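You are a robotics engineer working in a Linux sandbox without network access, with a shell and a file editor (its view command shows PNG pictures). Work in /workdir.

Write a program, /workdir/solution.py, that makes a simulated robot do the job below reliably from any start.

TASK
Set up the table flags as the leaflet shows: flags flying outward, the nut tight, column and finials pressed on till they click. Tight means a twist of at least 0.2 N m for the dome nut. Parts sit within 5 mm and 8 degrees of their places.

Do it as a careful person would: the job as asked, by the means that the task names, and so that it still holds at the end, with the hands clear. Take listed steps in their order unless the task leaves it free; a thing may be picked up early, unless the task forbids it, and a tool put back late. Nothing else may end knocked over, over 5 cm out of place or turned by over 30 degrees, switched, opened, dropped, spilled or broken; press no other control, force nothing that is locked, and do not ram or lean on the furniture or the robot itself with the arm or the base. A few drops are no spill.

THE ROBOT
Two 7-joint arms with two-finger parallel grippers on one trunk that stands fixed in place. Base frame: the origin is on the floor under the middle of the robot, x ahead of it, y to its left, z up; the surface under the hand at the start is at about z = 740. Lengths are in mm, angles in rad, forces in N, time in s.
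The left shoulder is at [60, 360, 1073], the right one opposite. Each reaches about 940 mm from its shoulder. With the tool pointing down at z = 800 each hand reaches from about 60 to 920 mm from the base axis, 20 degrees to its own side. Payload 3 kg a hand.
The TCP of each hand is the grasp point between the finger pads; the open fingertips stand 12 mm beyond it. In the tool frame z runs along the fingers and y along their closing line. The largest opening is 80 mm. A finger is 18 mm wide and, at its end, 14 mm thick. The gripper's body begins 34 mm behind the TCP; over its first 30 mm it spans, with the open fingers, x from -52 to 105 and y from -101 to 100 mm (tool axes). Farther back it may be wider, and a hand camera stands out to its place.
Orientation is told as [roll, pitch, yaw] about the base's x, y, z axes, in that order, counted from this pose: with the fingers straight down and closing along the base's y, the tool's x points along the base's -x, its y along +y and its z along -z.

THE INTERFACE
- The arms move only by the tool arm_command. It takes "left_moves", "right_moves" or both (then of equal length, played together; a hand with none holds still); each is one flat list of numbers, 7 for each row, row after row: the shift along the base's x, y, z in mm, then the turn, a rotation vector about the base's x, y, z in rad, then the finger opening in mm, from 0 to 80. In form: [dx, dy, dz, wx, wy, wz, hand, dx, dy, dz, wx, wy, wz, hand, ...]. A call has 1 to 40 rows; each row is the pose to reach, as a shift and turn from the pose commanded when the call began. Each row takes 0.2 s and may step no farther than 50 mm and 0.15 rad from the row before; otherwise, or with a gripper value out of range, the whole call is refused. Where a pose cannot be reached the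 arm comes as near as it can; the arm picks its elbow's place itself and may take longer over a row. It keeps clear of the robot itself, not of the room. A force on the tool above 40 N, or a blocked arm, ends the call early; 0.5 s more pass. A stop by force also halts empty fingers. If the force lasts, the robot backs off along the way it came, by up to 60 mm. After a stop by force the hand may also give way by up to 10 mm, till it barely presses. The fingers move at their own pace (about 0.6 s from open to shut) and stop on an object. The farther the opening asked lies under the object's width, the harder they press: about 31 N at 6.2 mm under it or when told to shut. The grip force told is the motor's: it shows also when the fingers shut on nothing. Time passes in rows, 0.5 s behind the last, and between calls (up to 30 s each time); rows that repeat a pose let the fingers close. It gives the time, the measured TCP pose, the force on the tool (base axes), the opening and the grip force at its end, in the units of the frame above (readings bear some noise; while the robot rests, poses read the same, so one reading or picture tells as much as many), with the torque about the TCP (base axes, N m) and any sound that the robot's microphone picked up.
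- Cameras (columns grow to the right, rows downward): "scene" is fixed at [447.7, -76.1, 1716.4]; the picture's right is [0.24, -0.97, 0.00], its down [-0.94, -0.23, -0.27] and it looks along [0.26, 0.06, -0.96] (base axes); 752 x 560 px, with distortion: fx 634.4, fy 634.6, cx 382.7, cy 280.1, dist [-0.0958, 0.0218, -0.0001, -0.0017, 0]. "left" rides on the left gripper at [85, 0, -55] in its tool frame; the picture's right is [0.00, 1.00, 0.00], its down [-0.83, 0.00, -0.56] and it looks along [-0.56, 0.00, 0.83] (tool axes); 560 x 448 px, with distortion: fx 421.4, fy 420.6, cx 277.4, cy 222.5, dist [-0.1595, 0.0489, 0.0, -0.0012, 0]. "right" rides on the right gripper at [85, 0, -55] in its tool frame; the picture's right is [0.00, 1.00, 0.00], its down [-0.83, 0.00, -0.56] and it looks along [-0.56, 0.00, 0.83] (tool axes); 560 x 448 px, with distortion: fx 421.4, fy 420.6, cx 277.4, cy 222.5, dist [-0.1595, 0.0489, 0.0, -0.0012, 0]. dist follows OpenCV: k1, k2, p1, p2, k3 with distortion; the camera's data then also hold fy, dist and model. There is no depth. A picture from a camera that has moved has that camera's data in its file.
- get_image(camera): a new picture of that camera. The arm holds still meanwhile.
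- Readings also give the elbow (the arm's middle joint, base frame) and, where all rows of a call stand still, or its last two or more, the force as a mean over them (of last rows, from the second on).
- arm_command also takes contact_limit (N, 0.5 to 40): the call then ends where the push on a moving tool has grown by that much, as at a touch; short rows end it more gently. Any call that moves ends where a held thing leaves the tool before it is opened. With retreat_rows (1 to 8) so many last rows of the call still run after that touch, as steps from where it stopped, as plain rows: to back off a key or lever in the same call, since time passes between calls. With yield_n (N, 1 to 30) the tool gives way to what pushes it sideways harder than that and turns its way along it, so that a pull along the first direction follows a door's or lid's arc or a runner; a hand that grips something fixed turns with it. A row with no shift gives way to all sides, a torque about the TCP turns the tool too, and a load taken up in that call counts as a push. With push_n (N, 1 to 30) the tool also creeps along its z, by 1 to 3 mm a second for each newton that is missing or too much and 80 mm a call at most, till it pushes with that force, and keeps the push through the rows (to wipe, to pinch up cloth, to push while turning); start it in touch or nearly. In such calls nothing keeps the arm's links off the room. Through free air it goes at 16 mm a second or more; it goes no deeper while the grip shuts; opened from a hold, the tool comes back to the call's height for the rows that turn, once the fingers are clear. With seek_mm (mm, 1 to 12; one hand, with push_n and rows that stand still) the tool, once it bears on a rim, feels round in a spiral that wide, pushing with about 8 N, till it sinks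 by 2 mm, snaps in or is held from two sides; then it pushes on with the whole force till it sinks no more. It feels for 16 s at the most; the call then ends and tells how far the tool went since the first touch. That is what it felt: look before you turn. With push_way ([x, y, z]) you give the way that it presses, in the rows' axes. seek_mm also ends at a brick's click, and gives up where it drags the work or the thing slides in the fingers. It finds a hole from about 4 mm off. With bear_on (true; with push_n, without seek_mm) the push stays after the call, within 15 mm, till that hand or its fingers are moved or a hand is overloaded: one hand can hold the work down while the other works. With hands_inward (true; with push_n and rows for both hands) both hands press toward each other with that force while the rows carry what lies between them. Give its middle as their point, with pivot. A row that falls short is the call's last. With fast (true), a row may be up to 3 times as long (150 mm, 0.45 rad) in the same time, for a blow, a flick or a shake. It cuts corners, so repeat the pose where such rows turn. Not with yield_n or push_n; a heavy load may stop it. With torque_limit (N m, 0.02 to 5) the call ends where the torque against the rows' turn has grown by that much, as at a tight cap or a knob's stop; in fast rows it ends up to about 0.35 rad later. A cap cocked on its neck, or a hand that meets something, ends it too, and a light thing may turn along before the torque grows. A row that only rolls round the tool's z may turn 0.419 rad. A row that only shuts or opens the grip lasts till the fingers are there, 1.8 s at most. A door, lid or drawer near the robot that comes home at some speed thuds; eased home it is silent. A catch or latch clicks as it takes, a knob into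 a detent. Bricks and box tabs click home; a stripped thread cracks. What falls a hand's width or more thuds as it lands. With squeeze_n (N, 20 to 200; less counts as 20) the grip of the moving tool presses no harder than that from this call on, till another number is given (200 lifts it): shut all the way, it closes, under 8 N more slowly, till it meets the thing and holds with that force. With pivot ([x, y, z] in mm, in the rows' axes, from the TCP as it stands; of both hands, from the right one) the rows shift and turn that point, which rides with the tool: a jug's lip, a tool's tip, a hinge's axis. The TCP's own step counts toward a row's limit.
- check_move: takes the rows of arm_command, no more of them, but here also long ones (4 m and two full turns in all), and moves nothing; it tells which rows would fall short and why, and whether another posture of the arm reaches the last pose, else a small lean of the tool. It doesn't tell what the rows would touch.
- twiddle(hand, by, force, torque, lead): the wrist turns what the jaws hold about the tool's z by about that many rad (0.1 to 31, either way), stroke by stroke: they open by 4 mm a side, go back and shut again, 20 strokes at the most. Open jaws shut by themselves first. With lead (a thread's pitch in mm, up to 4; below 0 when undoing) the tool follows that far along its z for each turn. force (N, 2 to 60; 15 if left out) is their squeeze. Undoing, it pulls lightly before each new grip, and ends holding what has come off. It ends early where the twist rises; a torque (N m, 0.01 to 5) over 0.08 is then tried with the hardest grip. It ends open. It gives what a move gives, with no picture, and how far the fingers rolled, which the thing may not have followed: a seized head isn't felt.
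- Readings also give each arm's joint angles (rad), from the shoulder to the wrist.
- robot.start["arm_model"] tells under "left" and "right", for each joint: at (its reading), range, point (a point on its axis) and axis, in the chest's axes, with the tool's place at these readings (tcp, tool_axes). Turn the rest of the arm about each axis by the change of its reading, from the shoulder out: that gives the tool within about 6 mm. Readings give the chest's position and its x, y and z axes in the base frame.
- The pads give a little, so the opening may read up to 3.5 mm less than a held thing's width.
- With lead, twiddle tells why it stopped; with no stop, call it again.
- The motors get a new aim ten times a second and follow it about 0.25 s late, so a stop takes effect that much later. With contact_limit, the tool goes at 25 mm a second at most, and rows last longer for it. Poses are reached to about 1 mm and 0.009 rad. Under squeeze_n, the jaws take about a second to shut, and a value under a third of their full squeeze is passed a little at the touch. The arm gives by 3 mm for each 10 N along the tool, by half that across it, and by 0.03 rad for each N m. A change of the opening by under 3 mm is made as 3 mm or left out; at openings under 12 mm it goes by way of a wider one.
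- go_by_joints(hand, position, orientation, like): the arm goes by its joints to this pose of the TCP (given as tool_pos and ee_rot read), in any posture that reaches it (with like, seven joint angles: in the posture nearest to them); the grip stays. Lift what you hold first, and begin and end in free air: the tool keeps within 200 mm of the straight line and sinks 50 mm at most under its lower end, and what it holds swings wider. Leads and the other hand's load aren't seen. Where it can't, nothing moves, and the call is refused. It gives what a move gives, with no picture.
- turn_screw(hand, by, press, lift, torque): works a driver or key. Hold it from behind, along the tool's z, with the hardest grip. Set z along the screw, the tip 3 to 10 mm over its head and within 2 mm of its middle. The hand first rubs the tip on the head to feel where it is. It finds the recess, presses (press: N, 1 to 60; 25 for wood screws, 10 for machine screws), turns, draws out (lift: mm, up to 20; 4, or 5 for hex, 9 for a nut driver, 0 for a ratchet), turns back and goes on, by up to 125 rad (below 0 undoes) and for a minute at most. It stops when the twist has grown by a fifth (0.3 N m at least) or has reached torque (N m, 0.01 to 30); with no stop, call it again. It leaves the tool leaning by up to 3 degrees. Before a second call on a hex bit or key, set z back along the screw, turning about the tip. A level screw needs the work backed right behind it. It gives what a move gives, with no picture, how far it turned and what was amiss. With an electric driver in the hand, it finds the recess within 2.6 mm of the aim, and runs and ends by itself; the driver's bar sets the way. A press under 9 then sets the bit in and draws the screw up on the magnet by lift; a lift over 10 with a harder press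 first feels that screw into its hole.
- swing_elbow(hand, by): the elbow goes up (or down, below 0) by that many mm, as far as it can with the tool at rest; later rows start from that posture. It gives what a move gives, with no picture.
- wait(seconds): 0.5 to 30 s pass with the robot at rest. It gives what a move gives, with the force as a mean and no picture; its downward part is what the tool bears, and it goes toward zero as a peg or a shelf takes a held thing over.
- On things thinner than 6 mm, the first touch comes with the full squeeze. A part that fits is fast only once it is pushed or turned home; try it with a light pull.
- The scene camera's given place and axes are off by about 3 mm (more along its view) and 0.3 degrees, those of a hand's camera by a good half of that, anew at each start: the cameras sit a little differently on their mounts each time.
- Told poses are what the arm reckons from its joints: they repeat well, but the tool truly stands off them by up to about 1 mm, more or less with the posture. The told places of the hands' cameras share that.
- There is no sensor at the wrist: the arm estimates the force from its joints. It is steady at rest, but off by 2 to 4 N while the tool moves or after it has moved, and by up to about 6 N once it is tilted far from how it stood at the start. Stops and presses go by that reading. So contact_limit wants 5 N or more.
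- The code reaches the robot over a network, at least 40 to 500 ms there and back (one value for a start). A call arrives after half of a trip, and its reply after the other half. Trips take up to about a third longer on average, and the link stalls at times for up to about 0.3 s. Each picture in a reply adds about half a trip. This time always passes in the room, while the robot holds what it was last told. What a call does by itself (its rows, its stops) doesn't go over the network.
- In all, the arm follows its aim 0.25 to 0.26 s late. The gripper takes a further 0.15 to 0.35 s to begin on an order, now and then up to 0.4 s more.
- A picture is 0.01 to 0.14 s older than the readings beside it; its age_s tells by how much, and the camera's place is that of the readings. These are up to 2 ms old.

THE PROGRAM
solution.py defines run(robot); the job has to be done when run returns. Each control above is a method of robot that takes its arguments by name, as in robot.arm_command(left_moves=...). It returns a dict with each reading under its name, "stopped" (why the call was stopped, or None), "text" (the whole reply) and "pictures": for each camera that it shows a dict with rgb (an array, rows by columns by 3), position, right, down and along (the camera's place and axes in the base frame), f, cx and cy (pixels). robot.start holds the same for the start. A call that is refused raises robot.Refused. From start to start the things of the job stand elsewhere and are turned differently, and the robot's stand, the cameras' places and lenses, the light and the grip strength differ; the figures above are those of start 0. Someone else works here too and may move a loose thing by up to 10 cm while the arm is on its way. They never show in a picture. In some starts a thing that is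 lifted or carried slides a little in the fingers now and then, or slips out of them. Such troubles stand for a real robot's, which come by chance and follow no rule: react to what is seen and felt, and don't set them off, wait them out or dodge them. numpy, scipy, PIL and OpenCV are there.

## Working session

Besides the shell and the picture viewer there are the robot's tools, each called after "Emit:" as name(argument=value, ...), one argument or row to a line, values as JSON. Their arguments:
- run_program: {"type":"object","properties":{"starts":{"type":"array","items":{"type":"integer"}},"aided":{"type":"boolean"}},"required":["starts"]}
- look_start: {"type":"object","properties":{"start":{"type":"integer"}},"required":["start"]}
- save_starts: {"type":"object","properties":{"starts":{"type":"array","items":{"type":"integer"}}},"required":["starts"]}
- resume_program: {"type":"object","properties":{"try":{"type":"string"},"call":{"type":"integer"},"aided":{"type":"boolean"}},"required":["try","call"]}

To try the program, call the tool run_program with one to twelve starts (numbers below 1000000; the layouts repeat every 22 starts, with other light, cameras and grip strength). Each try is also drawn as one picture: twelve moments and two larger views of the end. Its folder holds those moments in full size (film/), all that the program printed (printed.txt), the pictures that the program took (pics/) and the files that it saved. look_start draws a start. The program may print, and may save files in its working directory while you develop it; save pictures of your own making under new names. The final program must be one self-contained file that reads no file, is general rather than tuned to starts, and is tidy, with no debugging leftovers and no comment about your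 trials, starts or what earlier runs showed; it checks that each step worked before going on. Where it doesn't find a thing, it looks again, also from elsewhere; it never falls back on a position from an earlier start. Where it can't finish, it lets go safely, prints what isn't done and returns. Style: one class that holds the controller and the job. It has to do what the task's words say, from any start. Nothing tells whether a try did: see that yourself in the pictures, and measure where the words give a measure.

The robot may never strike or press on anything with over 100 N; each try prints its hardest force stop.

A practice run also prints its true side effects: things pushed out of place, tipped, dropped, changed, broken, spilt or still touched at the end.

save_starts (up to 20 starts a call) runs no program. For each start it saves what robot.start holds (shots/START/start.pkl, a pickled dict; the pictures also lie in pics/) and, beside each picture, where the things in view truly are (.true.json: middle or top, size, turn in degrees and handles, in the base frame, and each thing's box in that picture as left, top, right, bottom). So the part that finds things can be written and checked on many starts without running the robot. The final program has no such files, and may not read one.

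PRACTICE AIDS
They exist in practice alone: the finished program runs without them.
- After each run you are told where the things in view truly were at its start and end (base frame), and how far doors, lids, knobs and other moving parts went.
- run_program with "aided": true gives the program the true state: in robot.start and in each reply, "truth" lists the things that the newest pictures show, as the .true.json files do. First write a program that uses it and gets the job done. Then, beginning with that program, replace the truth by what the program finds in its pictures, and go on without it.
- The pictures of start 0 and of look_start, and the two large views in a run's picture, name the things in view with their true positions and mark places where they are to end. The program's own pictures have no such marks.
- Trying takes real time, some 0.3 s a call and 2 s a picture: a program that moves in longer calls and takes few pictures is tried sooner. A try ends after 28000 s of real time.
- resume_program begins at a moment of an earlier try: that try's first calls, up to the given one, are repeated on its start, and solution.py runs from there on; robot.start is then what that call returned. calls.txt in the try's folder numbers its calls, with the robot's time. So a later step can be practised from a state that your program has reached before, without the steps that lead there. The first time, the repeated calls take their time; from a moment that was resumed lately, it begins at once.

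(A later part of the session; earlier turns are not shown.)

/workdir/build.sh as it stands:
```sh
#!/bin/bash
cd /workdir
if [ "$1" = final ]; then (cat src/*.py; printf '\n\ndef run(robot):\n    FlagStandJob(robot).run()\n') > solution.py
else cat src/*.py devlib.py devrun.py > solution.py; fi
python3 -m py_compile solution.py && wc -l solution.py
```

View /workdir/v/a.png

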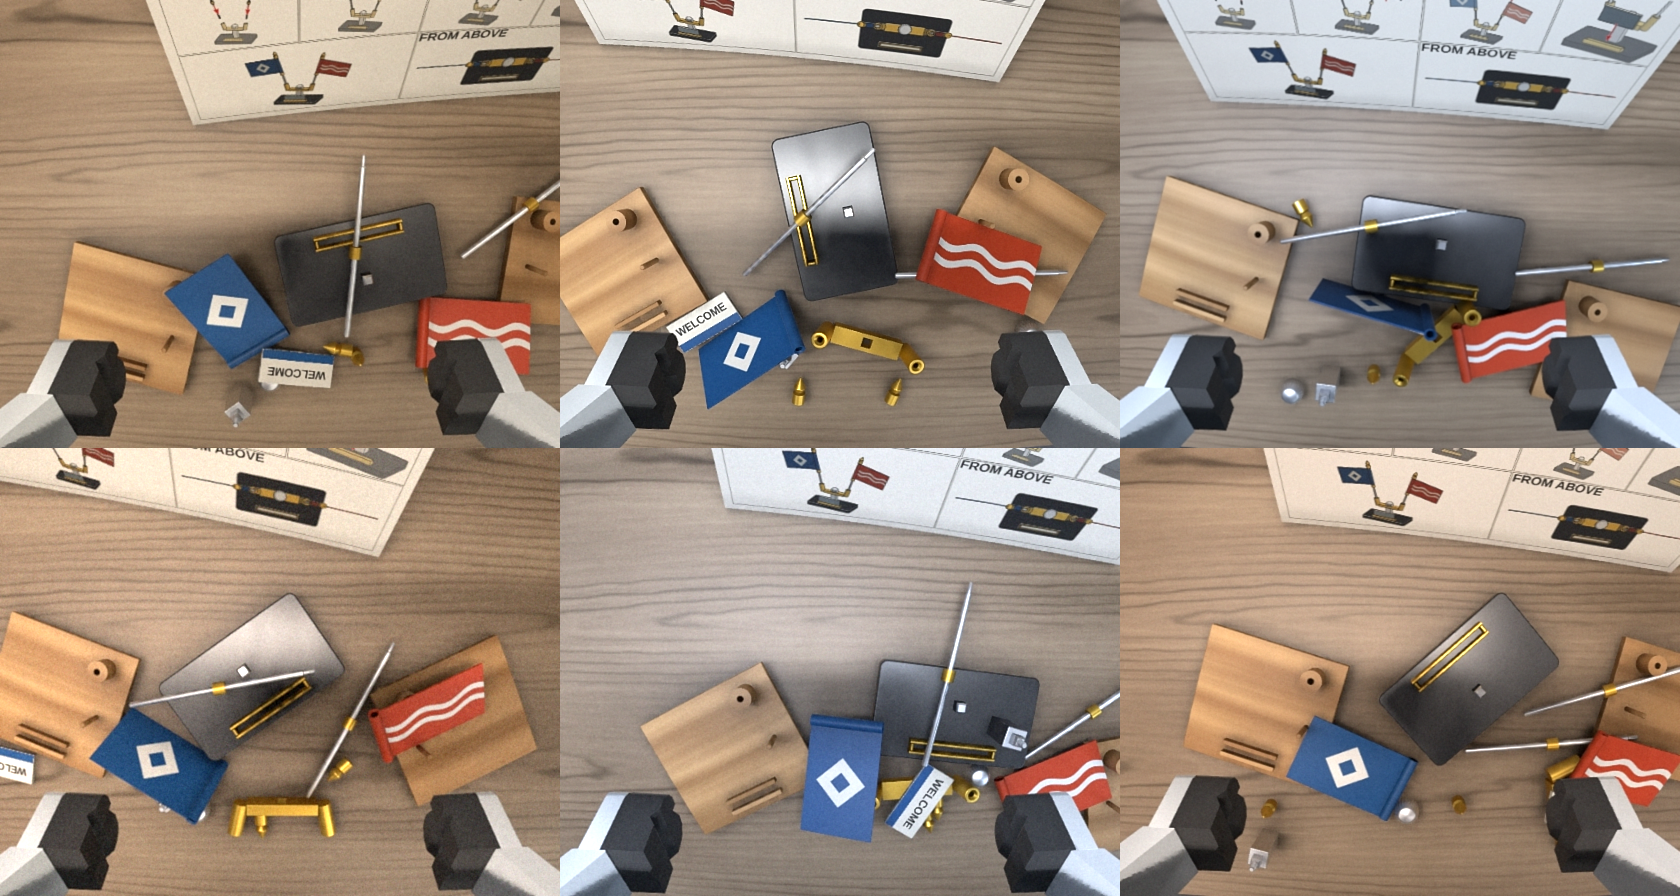

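```bash
cd /workdir && ./build.sh && wc -l src/*.py && cat src/a_head.py src/b_shapes.py
```

```text
1407 solution.py
  160 src/a_head.py
  126 src/b_shapes.py
  264 src/c_vision.py
  237 src/d_room.py
   71 src/e_move.py
  120 src/f_look.py
  348 src/g_job.py
 1326 total
"""Sets up the table flag stand as its leaflet shows.

Lengths are in mm, angles in degrees unless a name says otherwise, and poses are 4x4 matrices
in the robot's base frame. Things are found by fitting their shapes to the edges in pictures.
"""
from contextlib import contextmanager
from functools import partial
from heapq import heappop, heappush
from itertools import product
from types import SimpleNamespace as Record

import cv2
import numpy as np
from numpy.linalg import inv, norm
from scipy.spatial import KDTree
from scipy.spatial.distance import cdist
from scipy.spatial.transform import Rotation

TABLE = 740.0
HANDS = ("left", "right")
SIDE = {"left": 1, "right": -1}
UP = np.array([0.0, 0.0, 1.0])
SAME = np.eye(4)


def shift(x=0.0, y=0.0, z=0.0):
    pose = np.eye(4)
    pose[:3, 3] = x, y, z
    return pose


def turn(x=0.0, y=0.0, z=0.0):
    """The turn by a rotation vector."""
    return motion([0, 0, 0, x, y, z])


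def motion(six):
    """Poses from rows of a shift and a rotation vector."""
    six = np.asarray(six, float)
    pose = np.tile(SAME, six.shape[:-1] + (1, 1))
    pose[..., :3, :3] = Rotation.from_rotvec(six[..., 3:], degrees=True).as_matrix()
    pose[..., :3, 3] = six[..., :3]
    return pose


def rotation_vector(pose):
    return Rotation.from_matrix(pose[..., :3, :3]).as_rotvec(degrees=True)


def carry(pose, points):
    """The points as moved by a pose, or by each of a stack of poses."""
    if pose.ndim == 3:
        return points @ pose[:, :3, :3].transpose(0, 2, 1) + pose[:, None, :3, 3]
    return np.asarray(points, float) @ pose[:3, :3].T + pose[:3, 3]


def first(items):
    return items[0]


def heading(vector):
    return np.degrees(np.arctan2(vector[1], vector[0]))


def wrap(angle):
    return (angle + 180) % 360 - 180


def unit(vectors):
    return vectors / np.maximum(norm(vectors, axis=-1, keepdims=True), 1e-9)


def spread(points, count):
    """So many of the points, far apart."""
    chosen, gaps = [], norm(points - points.mean(0), axis=1)
    for _ in range(int(count)):
        chosen.append(points[gaps.argmax()])
        gaps = np.minimum(gaps, norm(points - chosen[-1], axis=1))
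    return np.array(chosen)


def grid(**spans):
    """All small motions with the named coordinates within (reach, step)."""
    axes = []
    for name in ("x", "y", "z", "rx", "ry", "rz"):
        reach, step = spans.get(name, (0, 1))
        axes.append(np.arange(-round(reach / step), round(reach / step) + 1) * float(step))
    return np.stack(np.meshgrid(*axes, indexing="ij"), -1).reshape(-1, 6)


# The hand: the tool pointing down, the camera's mount, and the straight edges of an open pad.
DOWN = turn(y=180)
MOUNT = shift(85, 0, -55) @ turn(y=-34.216) @ turn(z=90)
PAD_EDGES = np.array([[[9, 42, 9.39], [9, 48, 9.55]], [[9, 49.28, 8.5], [9, 49.36, -4]],
                      [[7, 48.34, -5.5], [-7, 48.33, -5.5]], [[-9, 47.5, -5.32], [-9, 42, -5.16]]])

# Boxes round the left hand (the right one is its mirror image) and balls round its wrist, in the tool's frame.
HAND_BOXES = np.array([[[-22, -104, -60], [22, 104, -34]], [[-32, -104, -100], [32, 104, -60]],
                       [[-52, -16, -66], [-20, 16, -34]], [[66, -18, -88], [112, 18, -40]],
                       [[20, -18, -100], [90, 18, -60]], [[-35, 0, -150], [35, 92, -100]],
                       [[-20, -85, -126], [20, 0, -100]]], float)
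WRIST_BALLS = np.array([[0, 0, z] for z in (-120, -150, -180, -210, -250)], float)
SHOULDER = {h: np.array([60.0, 360 * SIDE[h], 1073]) for h in HANDS}
UPPER_ARM, FOREARM, WRIST_BACK, WRIST_ASIDE = 326.6, 392.8, 207, 88
PARK = {h: shift(380, 360 * SIDE[h], 1090) @ DOWN for h in HANDS}
SURVEY = ((510, 300, 10, 0), (510, 70, 10, 0), (790, 70, -27, 180), (790, 270, -27, 180))  # x, y, lean, yaw

# Pictures: the mix of channels in which edges are sought, the slope of a faint edge, and how a loose thing may move.
TONES = np.array([[0.33, 0.34, 0.33], [0.9, 0, -0.9], [0.5, -1, 0.5]], np.float32).T
FAINT = 0.3
ON_TABLE = (20, 20, 0.001, 0.001, 0.001, 20)

# The kit: where parts sit on the base, whose front is its -y side, and on the holders.
STEPS = ("column", "yoke", "nut", "left pole", "right pole", "left flag", "right flag", "left finial", "right finial",
         "sign")
BASE_SEATS = {"column": shift(0, 12, 18), "yoke": shift(0, 12, 63), "nut": shift(0, 12, 75), "sign": shift(0, -34, 18)}
POLE_SEAT = shift(44.8, 0, 5.6) @ turn(y=12)  # on the yoke
COLLAR_TOP, POLE_SHOULDER = 100.0, 178.0
HOLDER_SOCKET = {h: shift(45 * SIDE[h], 48, 12) for h in HANDS}
HOLDER_PIN = {h: shift(50 * SIDE[h], -5, 12) @ turn(z=90 + 90 * SIDE[h]) for h in HANDS}
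HOLDER_SLOT = shift(0, -52, 12)
PERIOD = {"column": 90, "yoke": 180, "sign": 180, "nut": 1, "finial": 1, "pole": 1}

# How each kind of part is held and put in: its width between the pads, where it is gripped, the opening on the way
# to it, how far above its seat it can first touch, and under which height it has gone in.
HANDLING = {"base": Record(width=10, spot=(0, 12, 26), opening=26),
            "column": Record(width=20, spot=(0, 0, 31.5), opening=36, mouth=14, home=7),
            "yoke": Record(width=20, spot=(0, 0, 8), opening=36, mouth=21, home=3),
            "nut": Record(width=25.5, spot=(0, 0, 8), opening=41, mouth=9, home=7.5),
            "pole": Record(width=6, spot=(0, 0, 160), opening=22, mouth=34, home=6),
            "flag": Record(width=12, spot=(0, 0, 60), opening=28, mouth=90, home=6),
            "finial": Record(width=13, spot=(0, 0, 9.5), opening=29, mouth=12, home=6),
            "sign": Record(width=6, spot=(0, 0, 35.5), opening=22, mouth=11, home=6)}
TIP_SPOTS = {"column": [(shift(z=40), [0]), (shift(z=62), range(0, 90, 15))], "nut": [(shift(z=9), [0])],
             "yoke": [(POLE_SEAT @ shift(z=27), range(0, 360, 20))], "finial": [(shift(z=19), [0])]}
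TRIALS = ((0, 0), (1.3, 0), (-1.3, 0), (0, 1.3), (0, -1.3), (0, 0), (2.6, 0), (-2.6, 0), (1.4, 1.4), (-1.4, -1.4))
THREAD, TWIST = 2190, 0.3  # the nut's turn from the top of its thread down, and the N m that it is tightened with
BRUSH = -3  # the least gap to plan with, as the arm is a little slimmer than its boxes and balls
LOW = TABLE + 64  # the tool stays under this height with the base


class Mishap(Exception):
    """A step went wrong, and the table has to be looked at again."""


class FlagStandJob:
    """The controller of the two arms and the job that they do."""

    def __init__(self, robot):
        self.robot = robot
        self.opening = {h: 80.0 for h in HANDS}
        self.offset = {h: np.zeros(3) for h in HANDS}  # from told tool places to those of the cameras
        self.mount = {h: MOUNT for h in HANDS}
        self.held = {h: None for h in HANDS}
        self.tool, self.table_colour = {}, {}
        self.things = self.make_things()
        self.corner = None  # of the table, at the front right
        self.site = None  # where the base is to stand
        self.reading, self.heard, self.idle = None, "", 0.0
        self.note(robot.start)
    # ------------------------------------------------------------------ shapes

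    @staticmethod
    def solid(rings, pose=SAME, colour=None):
        """A convex solid through a stack of rings of points, with its faces and edges."""
        rings = carry(pose, rings)
        levels, n = rings.shape[:2]
        corners = rings.reshape(-1, 3)
        sides = list(product(range(levels - 1), range(n)))
        quads = [(k * n + i, k * n + (i + 1) % n, (k + 1) * n + (i + 1) % n, (k + 1) * n + i) for k, i in sides]
        quads += [tuple(k * n + j * n // 4 + n // 8 for j in range(4)) for k in (0, levels - 1)]
        quads = corners[np.array(quads)]
        normals = unit(np.cross(quads[:, 2] - quads[:, 0], quads[:, 3] - quads[:, 1]))
        normals *= np.sign(((quads[:, 0] - corners.mean(0)) * normals).sum(1))[:, None]
        edges = [(k * n + i, (k + 1) * n + i, k * n + i, k * n + (i - 1) % n) for k, i in sides]
        edges += [(k * n + i, k * n + (i + 1) % n, (k - 1) * n + i if k else len(sides),
                   k * n + i if k < levels - 1 else len(sides) + 1) for k, i in product(range(levels), range(n))]
        edges = np.array(edges)
        return Record(corners=corners, quads=quads, normals=normals, levels=(normals * quads[:, 0]).sum(1),
                      edges=edges, sharp=(normals[edges[:, 2]] * normals[edges[:, 3]]).sum(1) < 0.8,
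                      middle=corners.mean(0), radius=norm(corners - corners.mean(0), axis=1).max(), colour=colour)

    def block(self, levels, pose=SAME, colour=None):
        """A stack of rectangles, each given as (z, half length, half width)."""
        return self.solid([[(a, b, z), (-a, b, z), (-a, -b, z), (a, -b, z)] for z, a, b in levels], pose, colour)

    def lathe(self, levels, pose=SAME, colour=None):
        """A stack of circles, each given as (z, radius)."""
        a = np.radians(np.arange(0, 360, 15))
        return self.solid([np.c_[r * np.cos(a), r * np.sin(a), np.full(len(a), z)] for z, r in levels], pose, colour)

    def plate(self, levels, x, y, colour):
        """A stack of rectangles with round corners about (x, y) and its mirror images, each given as (z, radius)."""
        a = np.radians(np.concatenate([np.linspace(0, 90, 6) + 90 * k for k in range(4)]))
        centres = np.repeat([(x, y, 0), (-x, y, 0), (-x, -y, 0), (x, -y, 0)], 6, 0)
        return self.solid([centres + np.c_[r * np.cos(a), r * np.sin(a), np.full(len(a), z)] for z, r in levels],
                          colour=colour)

    @staticmethod
    def skin(solid, gap):
        """Points spread over a solid's surface."""
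        points = [solid.corners]
        for a, b, c, d in solid.quads:
            u = np.linspace(0, 1, int(norm(b - a) / gap) + 2)[:, None, None]
            v = np.linspace(0, 1, int(norm(d - a) / gap) + 2)[None, :, None]
            points.append(((a + u * (b - a)) * (1 - v) + (d + u * (c - d)) * v).reshape(-1, 3))
        points = np.concatenate(points)
        return points[np.unique(np.round(points / (0.6 * gap)), axis=0, return_index=True)[1]]

    def make_things(self):
        block, lathe = self.block, self.lathe
        socket = [turn(z=a) @ shift(44, 0, 1.7) @ turn(y=12) for a in (0, 180)]
        shapes = {
            "base": [self.plate([(0, 8), (16.6, 8), (17.6, 7.6), (18, 6.6)], 77, 42, "grey"),
                     block([(0, 5, 5), (12.4, 5, 5), (14, 3.7, 3.7)], BASE_SEATS["column"])]
                    + [block([(0, 44.9, 1.9), (7, 44.9, 1.9), (10.5, 44.9, 0.9)], BASE_SEATS["sign"] @ shift(y=y), "gold")
                       for y in (-5.4, 5.4)]
                    + [block([(0, 1.9, 3.5), (7, 1.9, 3.5), (10.5, 0.9, 3.5)], BASE_SEATS["sign"] @ shift(x))
                       for x in (-42.8, 42.8)],
            "column": [block([(0, 9.8, 9.8), (44.6, 9.8, 9.8)]),
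                       block([(44.6, 5, 5), (53.9, 5, 5), (55.8, 3.5, 3.5)], colour="silver"),
                       lathe([(55.8, 2.9), (64.5, 2.9), (66, 2)], colour="silver")],
            "yoke": [block([(0, 37.7, 10), (11.5, 37.7, 10)], colour="gold"), block([(11, 5.2, 5.2), (11.55, 5.2, 5.2)])]
                    + [lathe([(0, 8.4), (37.6, 8.4)], pose, "gold") for pose in socket],
            "nut": [lathe([(0, 13.1), (11.7, 13.1)]), lathe([(11.7, 13.1), (18, 8.5), (19.6, 1)], colour="silver")],
            "sign": [block([(0, 40, 3), (36, 40, 3)], colour="pale")],
            "leaflet": [block([(0, 210, 96.5), (265, 210, 1)])]}
        for hand, colour in zip(HANDS, ("blue", "red")):
            shapes[hand + " finial"] = [lathe([(0, 6.9), (12.4, 6.9), (14.5, 4.5)], colour="gold"),
                                        lathe([(14.5, 4.5), (19.3, 6.7), (31.3, 0.8)], colour="gold")]
            shapes[hand + " pole"] = [lathe([(0, 3), (POLE_SHOULDER, 3)]), lathe([(POLE_SHOULDER, 2), (189.6, 2)]),
                                      lathe([(88, 6.5), (COLLAR_TOP, 6.5)], colour="gold")]
            shapes[hand + " flag"] = [lathe([(0, 6), (75, 6)], colour=colour),
                                      block([(0, 55, 1.5), (75, 55, 1.5)], shift(61), colour)]
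            shapes[hand + " holder"] = [block([(0, 75, 70), (12, 75, 70)], colour="beech"),
                                        lathe([(0, 9), (24, 9)], HOLDER_SOCKET[hand]),
                                        lathe([(0, 2.5), (35, 2.5)], HOLDER_PIN[hand])]
        shapes["left holder"] += [block([(0, 30, 2.5), (10, 30, 2.5)], HOLDER_SLOT @ shift(y=y)) for y in (-6, 6)]
        things = {}
        for name, solids in shapes.items():
            skins = [self.skin(s, np.clip(s.radius / 12, 3, 14)) for s in solids]
            points = np.concatenate([self.skin(s, np.clip(s.radius / 9, 6, 18)) for s in solids])
            middle = (points.min(0) + points.max(0)) / 2
            boxes = np.array([(s.corners.min(0), s.corners.max(0)) for s in solids])
            marks = [(s.colour, s.middle + (0.85 if s.radius > 50 else 0.6) * (spread(skin, 4 + s.radius // 8) - s.middle))
                     for s, skin in zip(solids, skins) if s.colour]
            kind = name.split()[-1]
            things[name] = Record(name=name, kind=kind, solids=solids, boxes=boxes, points=points, marks=marks,
                                  middle=middle, radius=norm(points - middle, axis=1).max(), period=PERIOD.get(kind, 360),
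                                  enough=0.13 if kind in ("column", "nut") else 0.25,
                                  pose=None, score=0, on=None, grip=None, taken=None, fitted=False)
        things["leaflet"].marks = [("pale", grid(x=(200, 40))[:, :3] + [0, -92, 12])]
        return things

    @staticmethod
    def hidden(solids, points, eye):
        """Which of the points the solids hide from the eye."""
        result = np.zeros(len(points), bool)
        rays = unit(points - eye)
        for solid in solids:
            near = ~result & (norm(np.cross(rays, solid.middle - eye), axis=1) < solid.radius)
            if near.any():
                a = points[near] @ solid.normals.T - solid.levels + 0.04
                b = eye @ solid.normals.T - solid.levels + 0.04
                t = a / np.where(a == b, 1e-9, a - b)
                result[near] = ~((a > 0) & (b > 0)).any(1) & (np.where(a > 0, t, 0).max(1) < np.where(b > 0, t, 1).min(1))
        return result

    def outline(self, solids, eye, gap):
        """Points on the edges that show from the eye, with their directions and weights."""
        starts, spans = [], []
        for solid in solids:
            front = solid.normals @ eye > solid.levels
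            one, other = front[solid.edges[:, 2]], front[solid.edges[:, 3]]
            edges = solid.edges[(one != other) | (solid.sharp & one)]
            starts.append(solid.corners[edges[:, 0]])
            spans.append(solid.corners[edges[:, 1]] - starts[-1])
        starts, spans = np.concatenate(starts), np.concatenate(spans)
        seen = norm(np.cross(spans, unit(starts - eye)), axis=1) / gap
        counts = np.maximum(1, np.round(seen)).astype(int)
        edge = np.repeat(np.arange(len(counts)), counts)
        along = (np.arange(len(edge)) - (np.cumsum(counts) - counts)[edge] + 0.5) / counts[edge]
        points = starts[edge] + spans[edge] * along[:, None]
        keep = ~self.hidden(solids, points, eye)
        return points[keep], unit(spans)[edge][keep], (seen / counts)[edge][keep]
```

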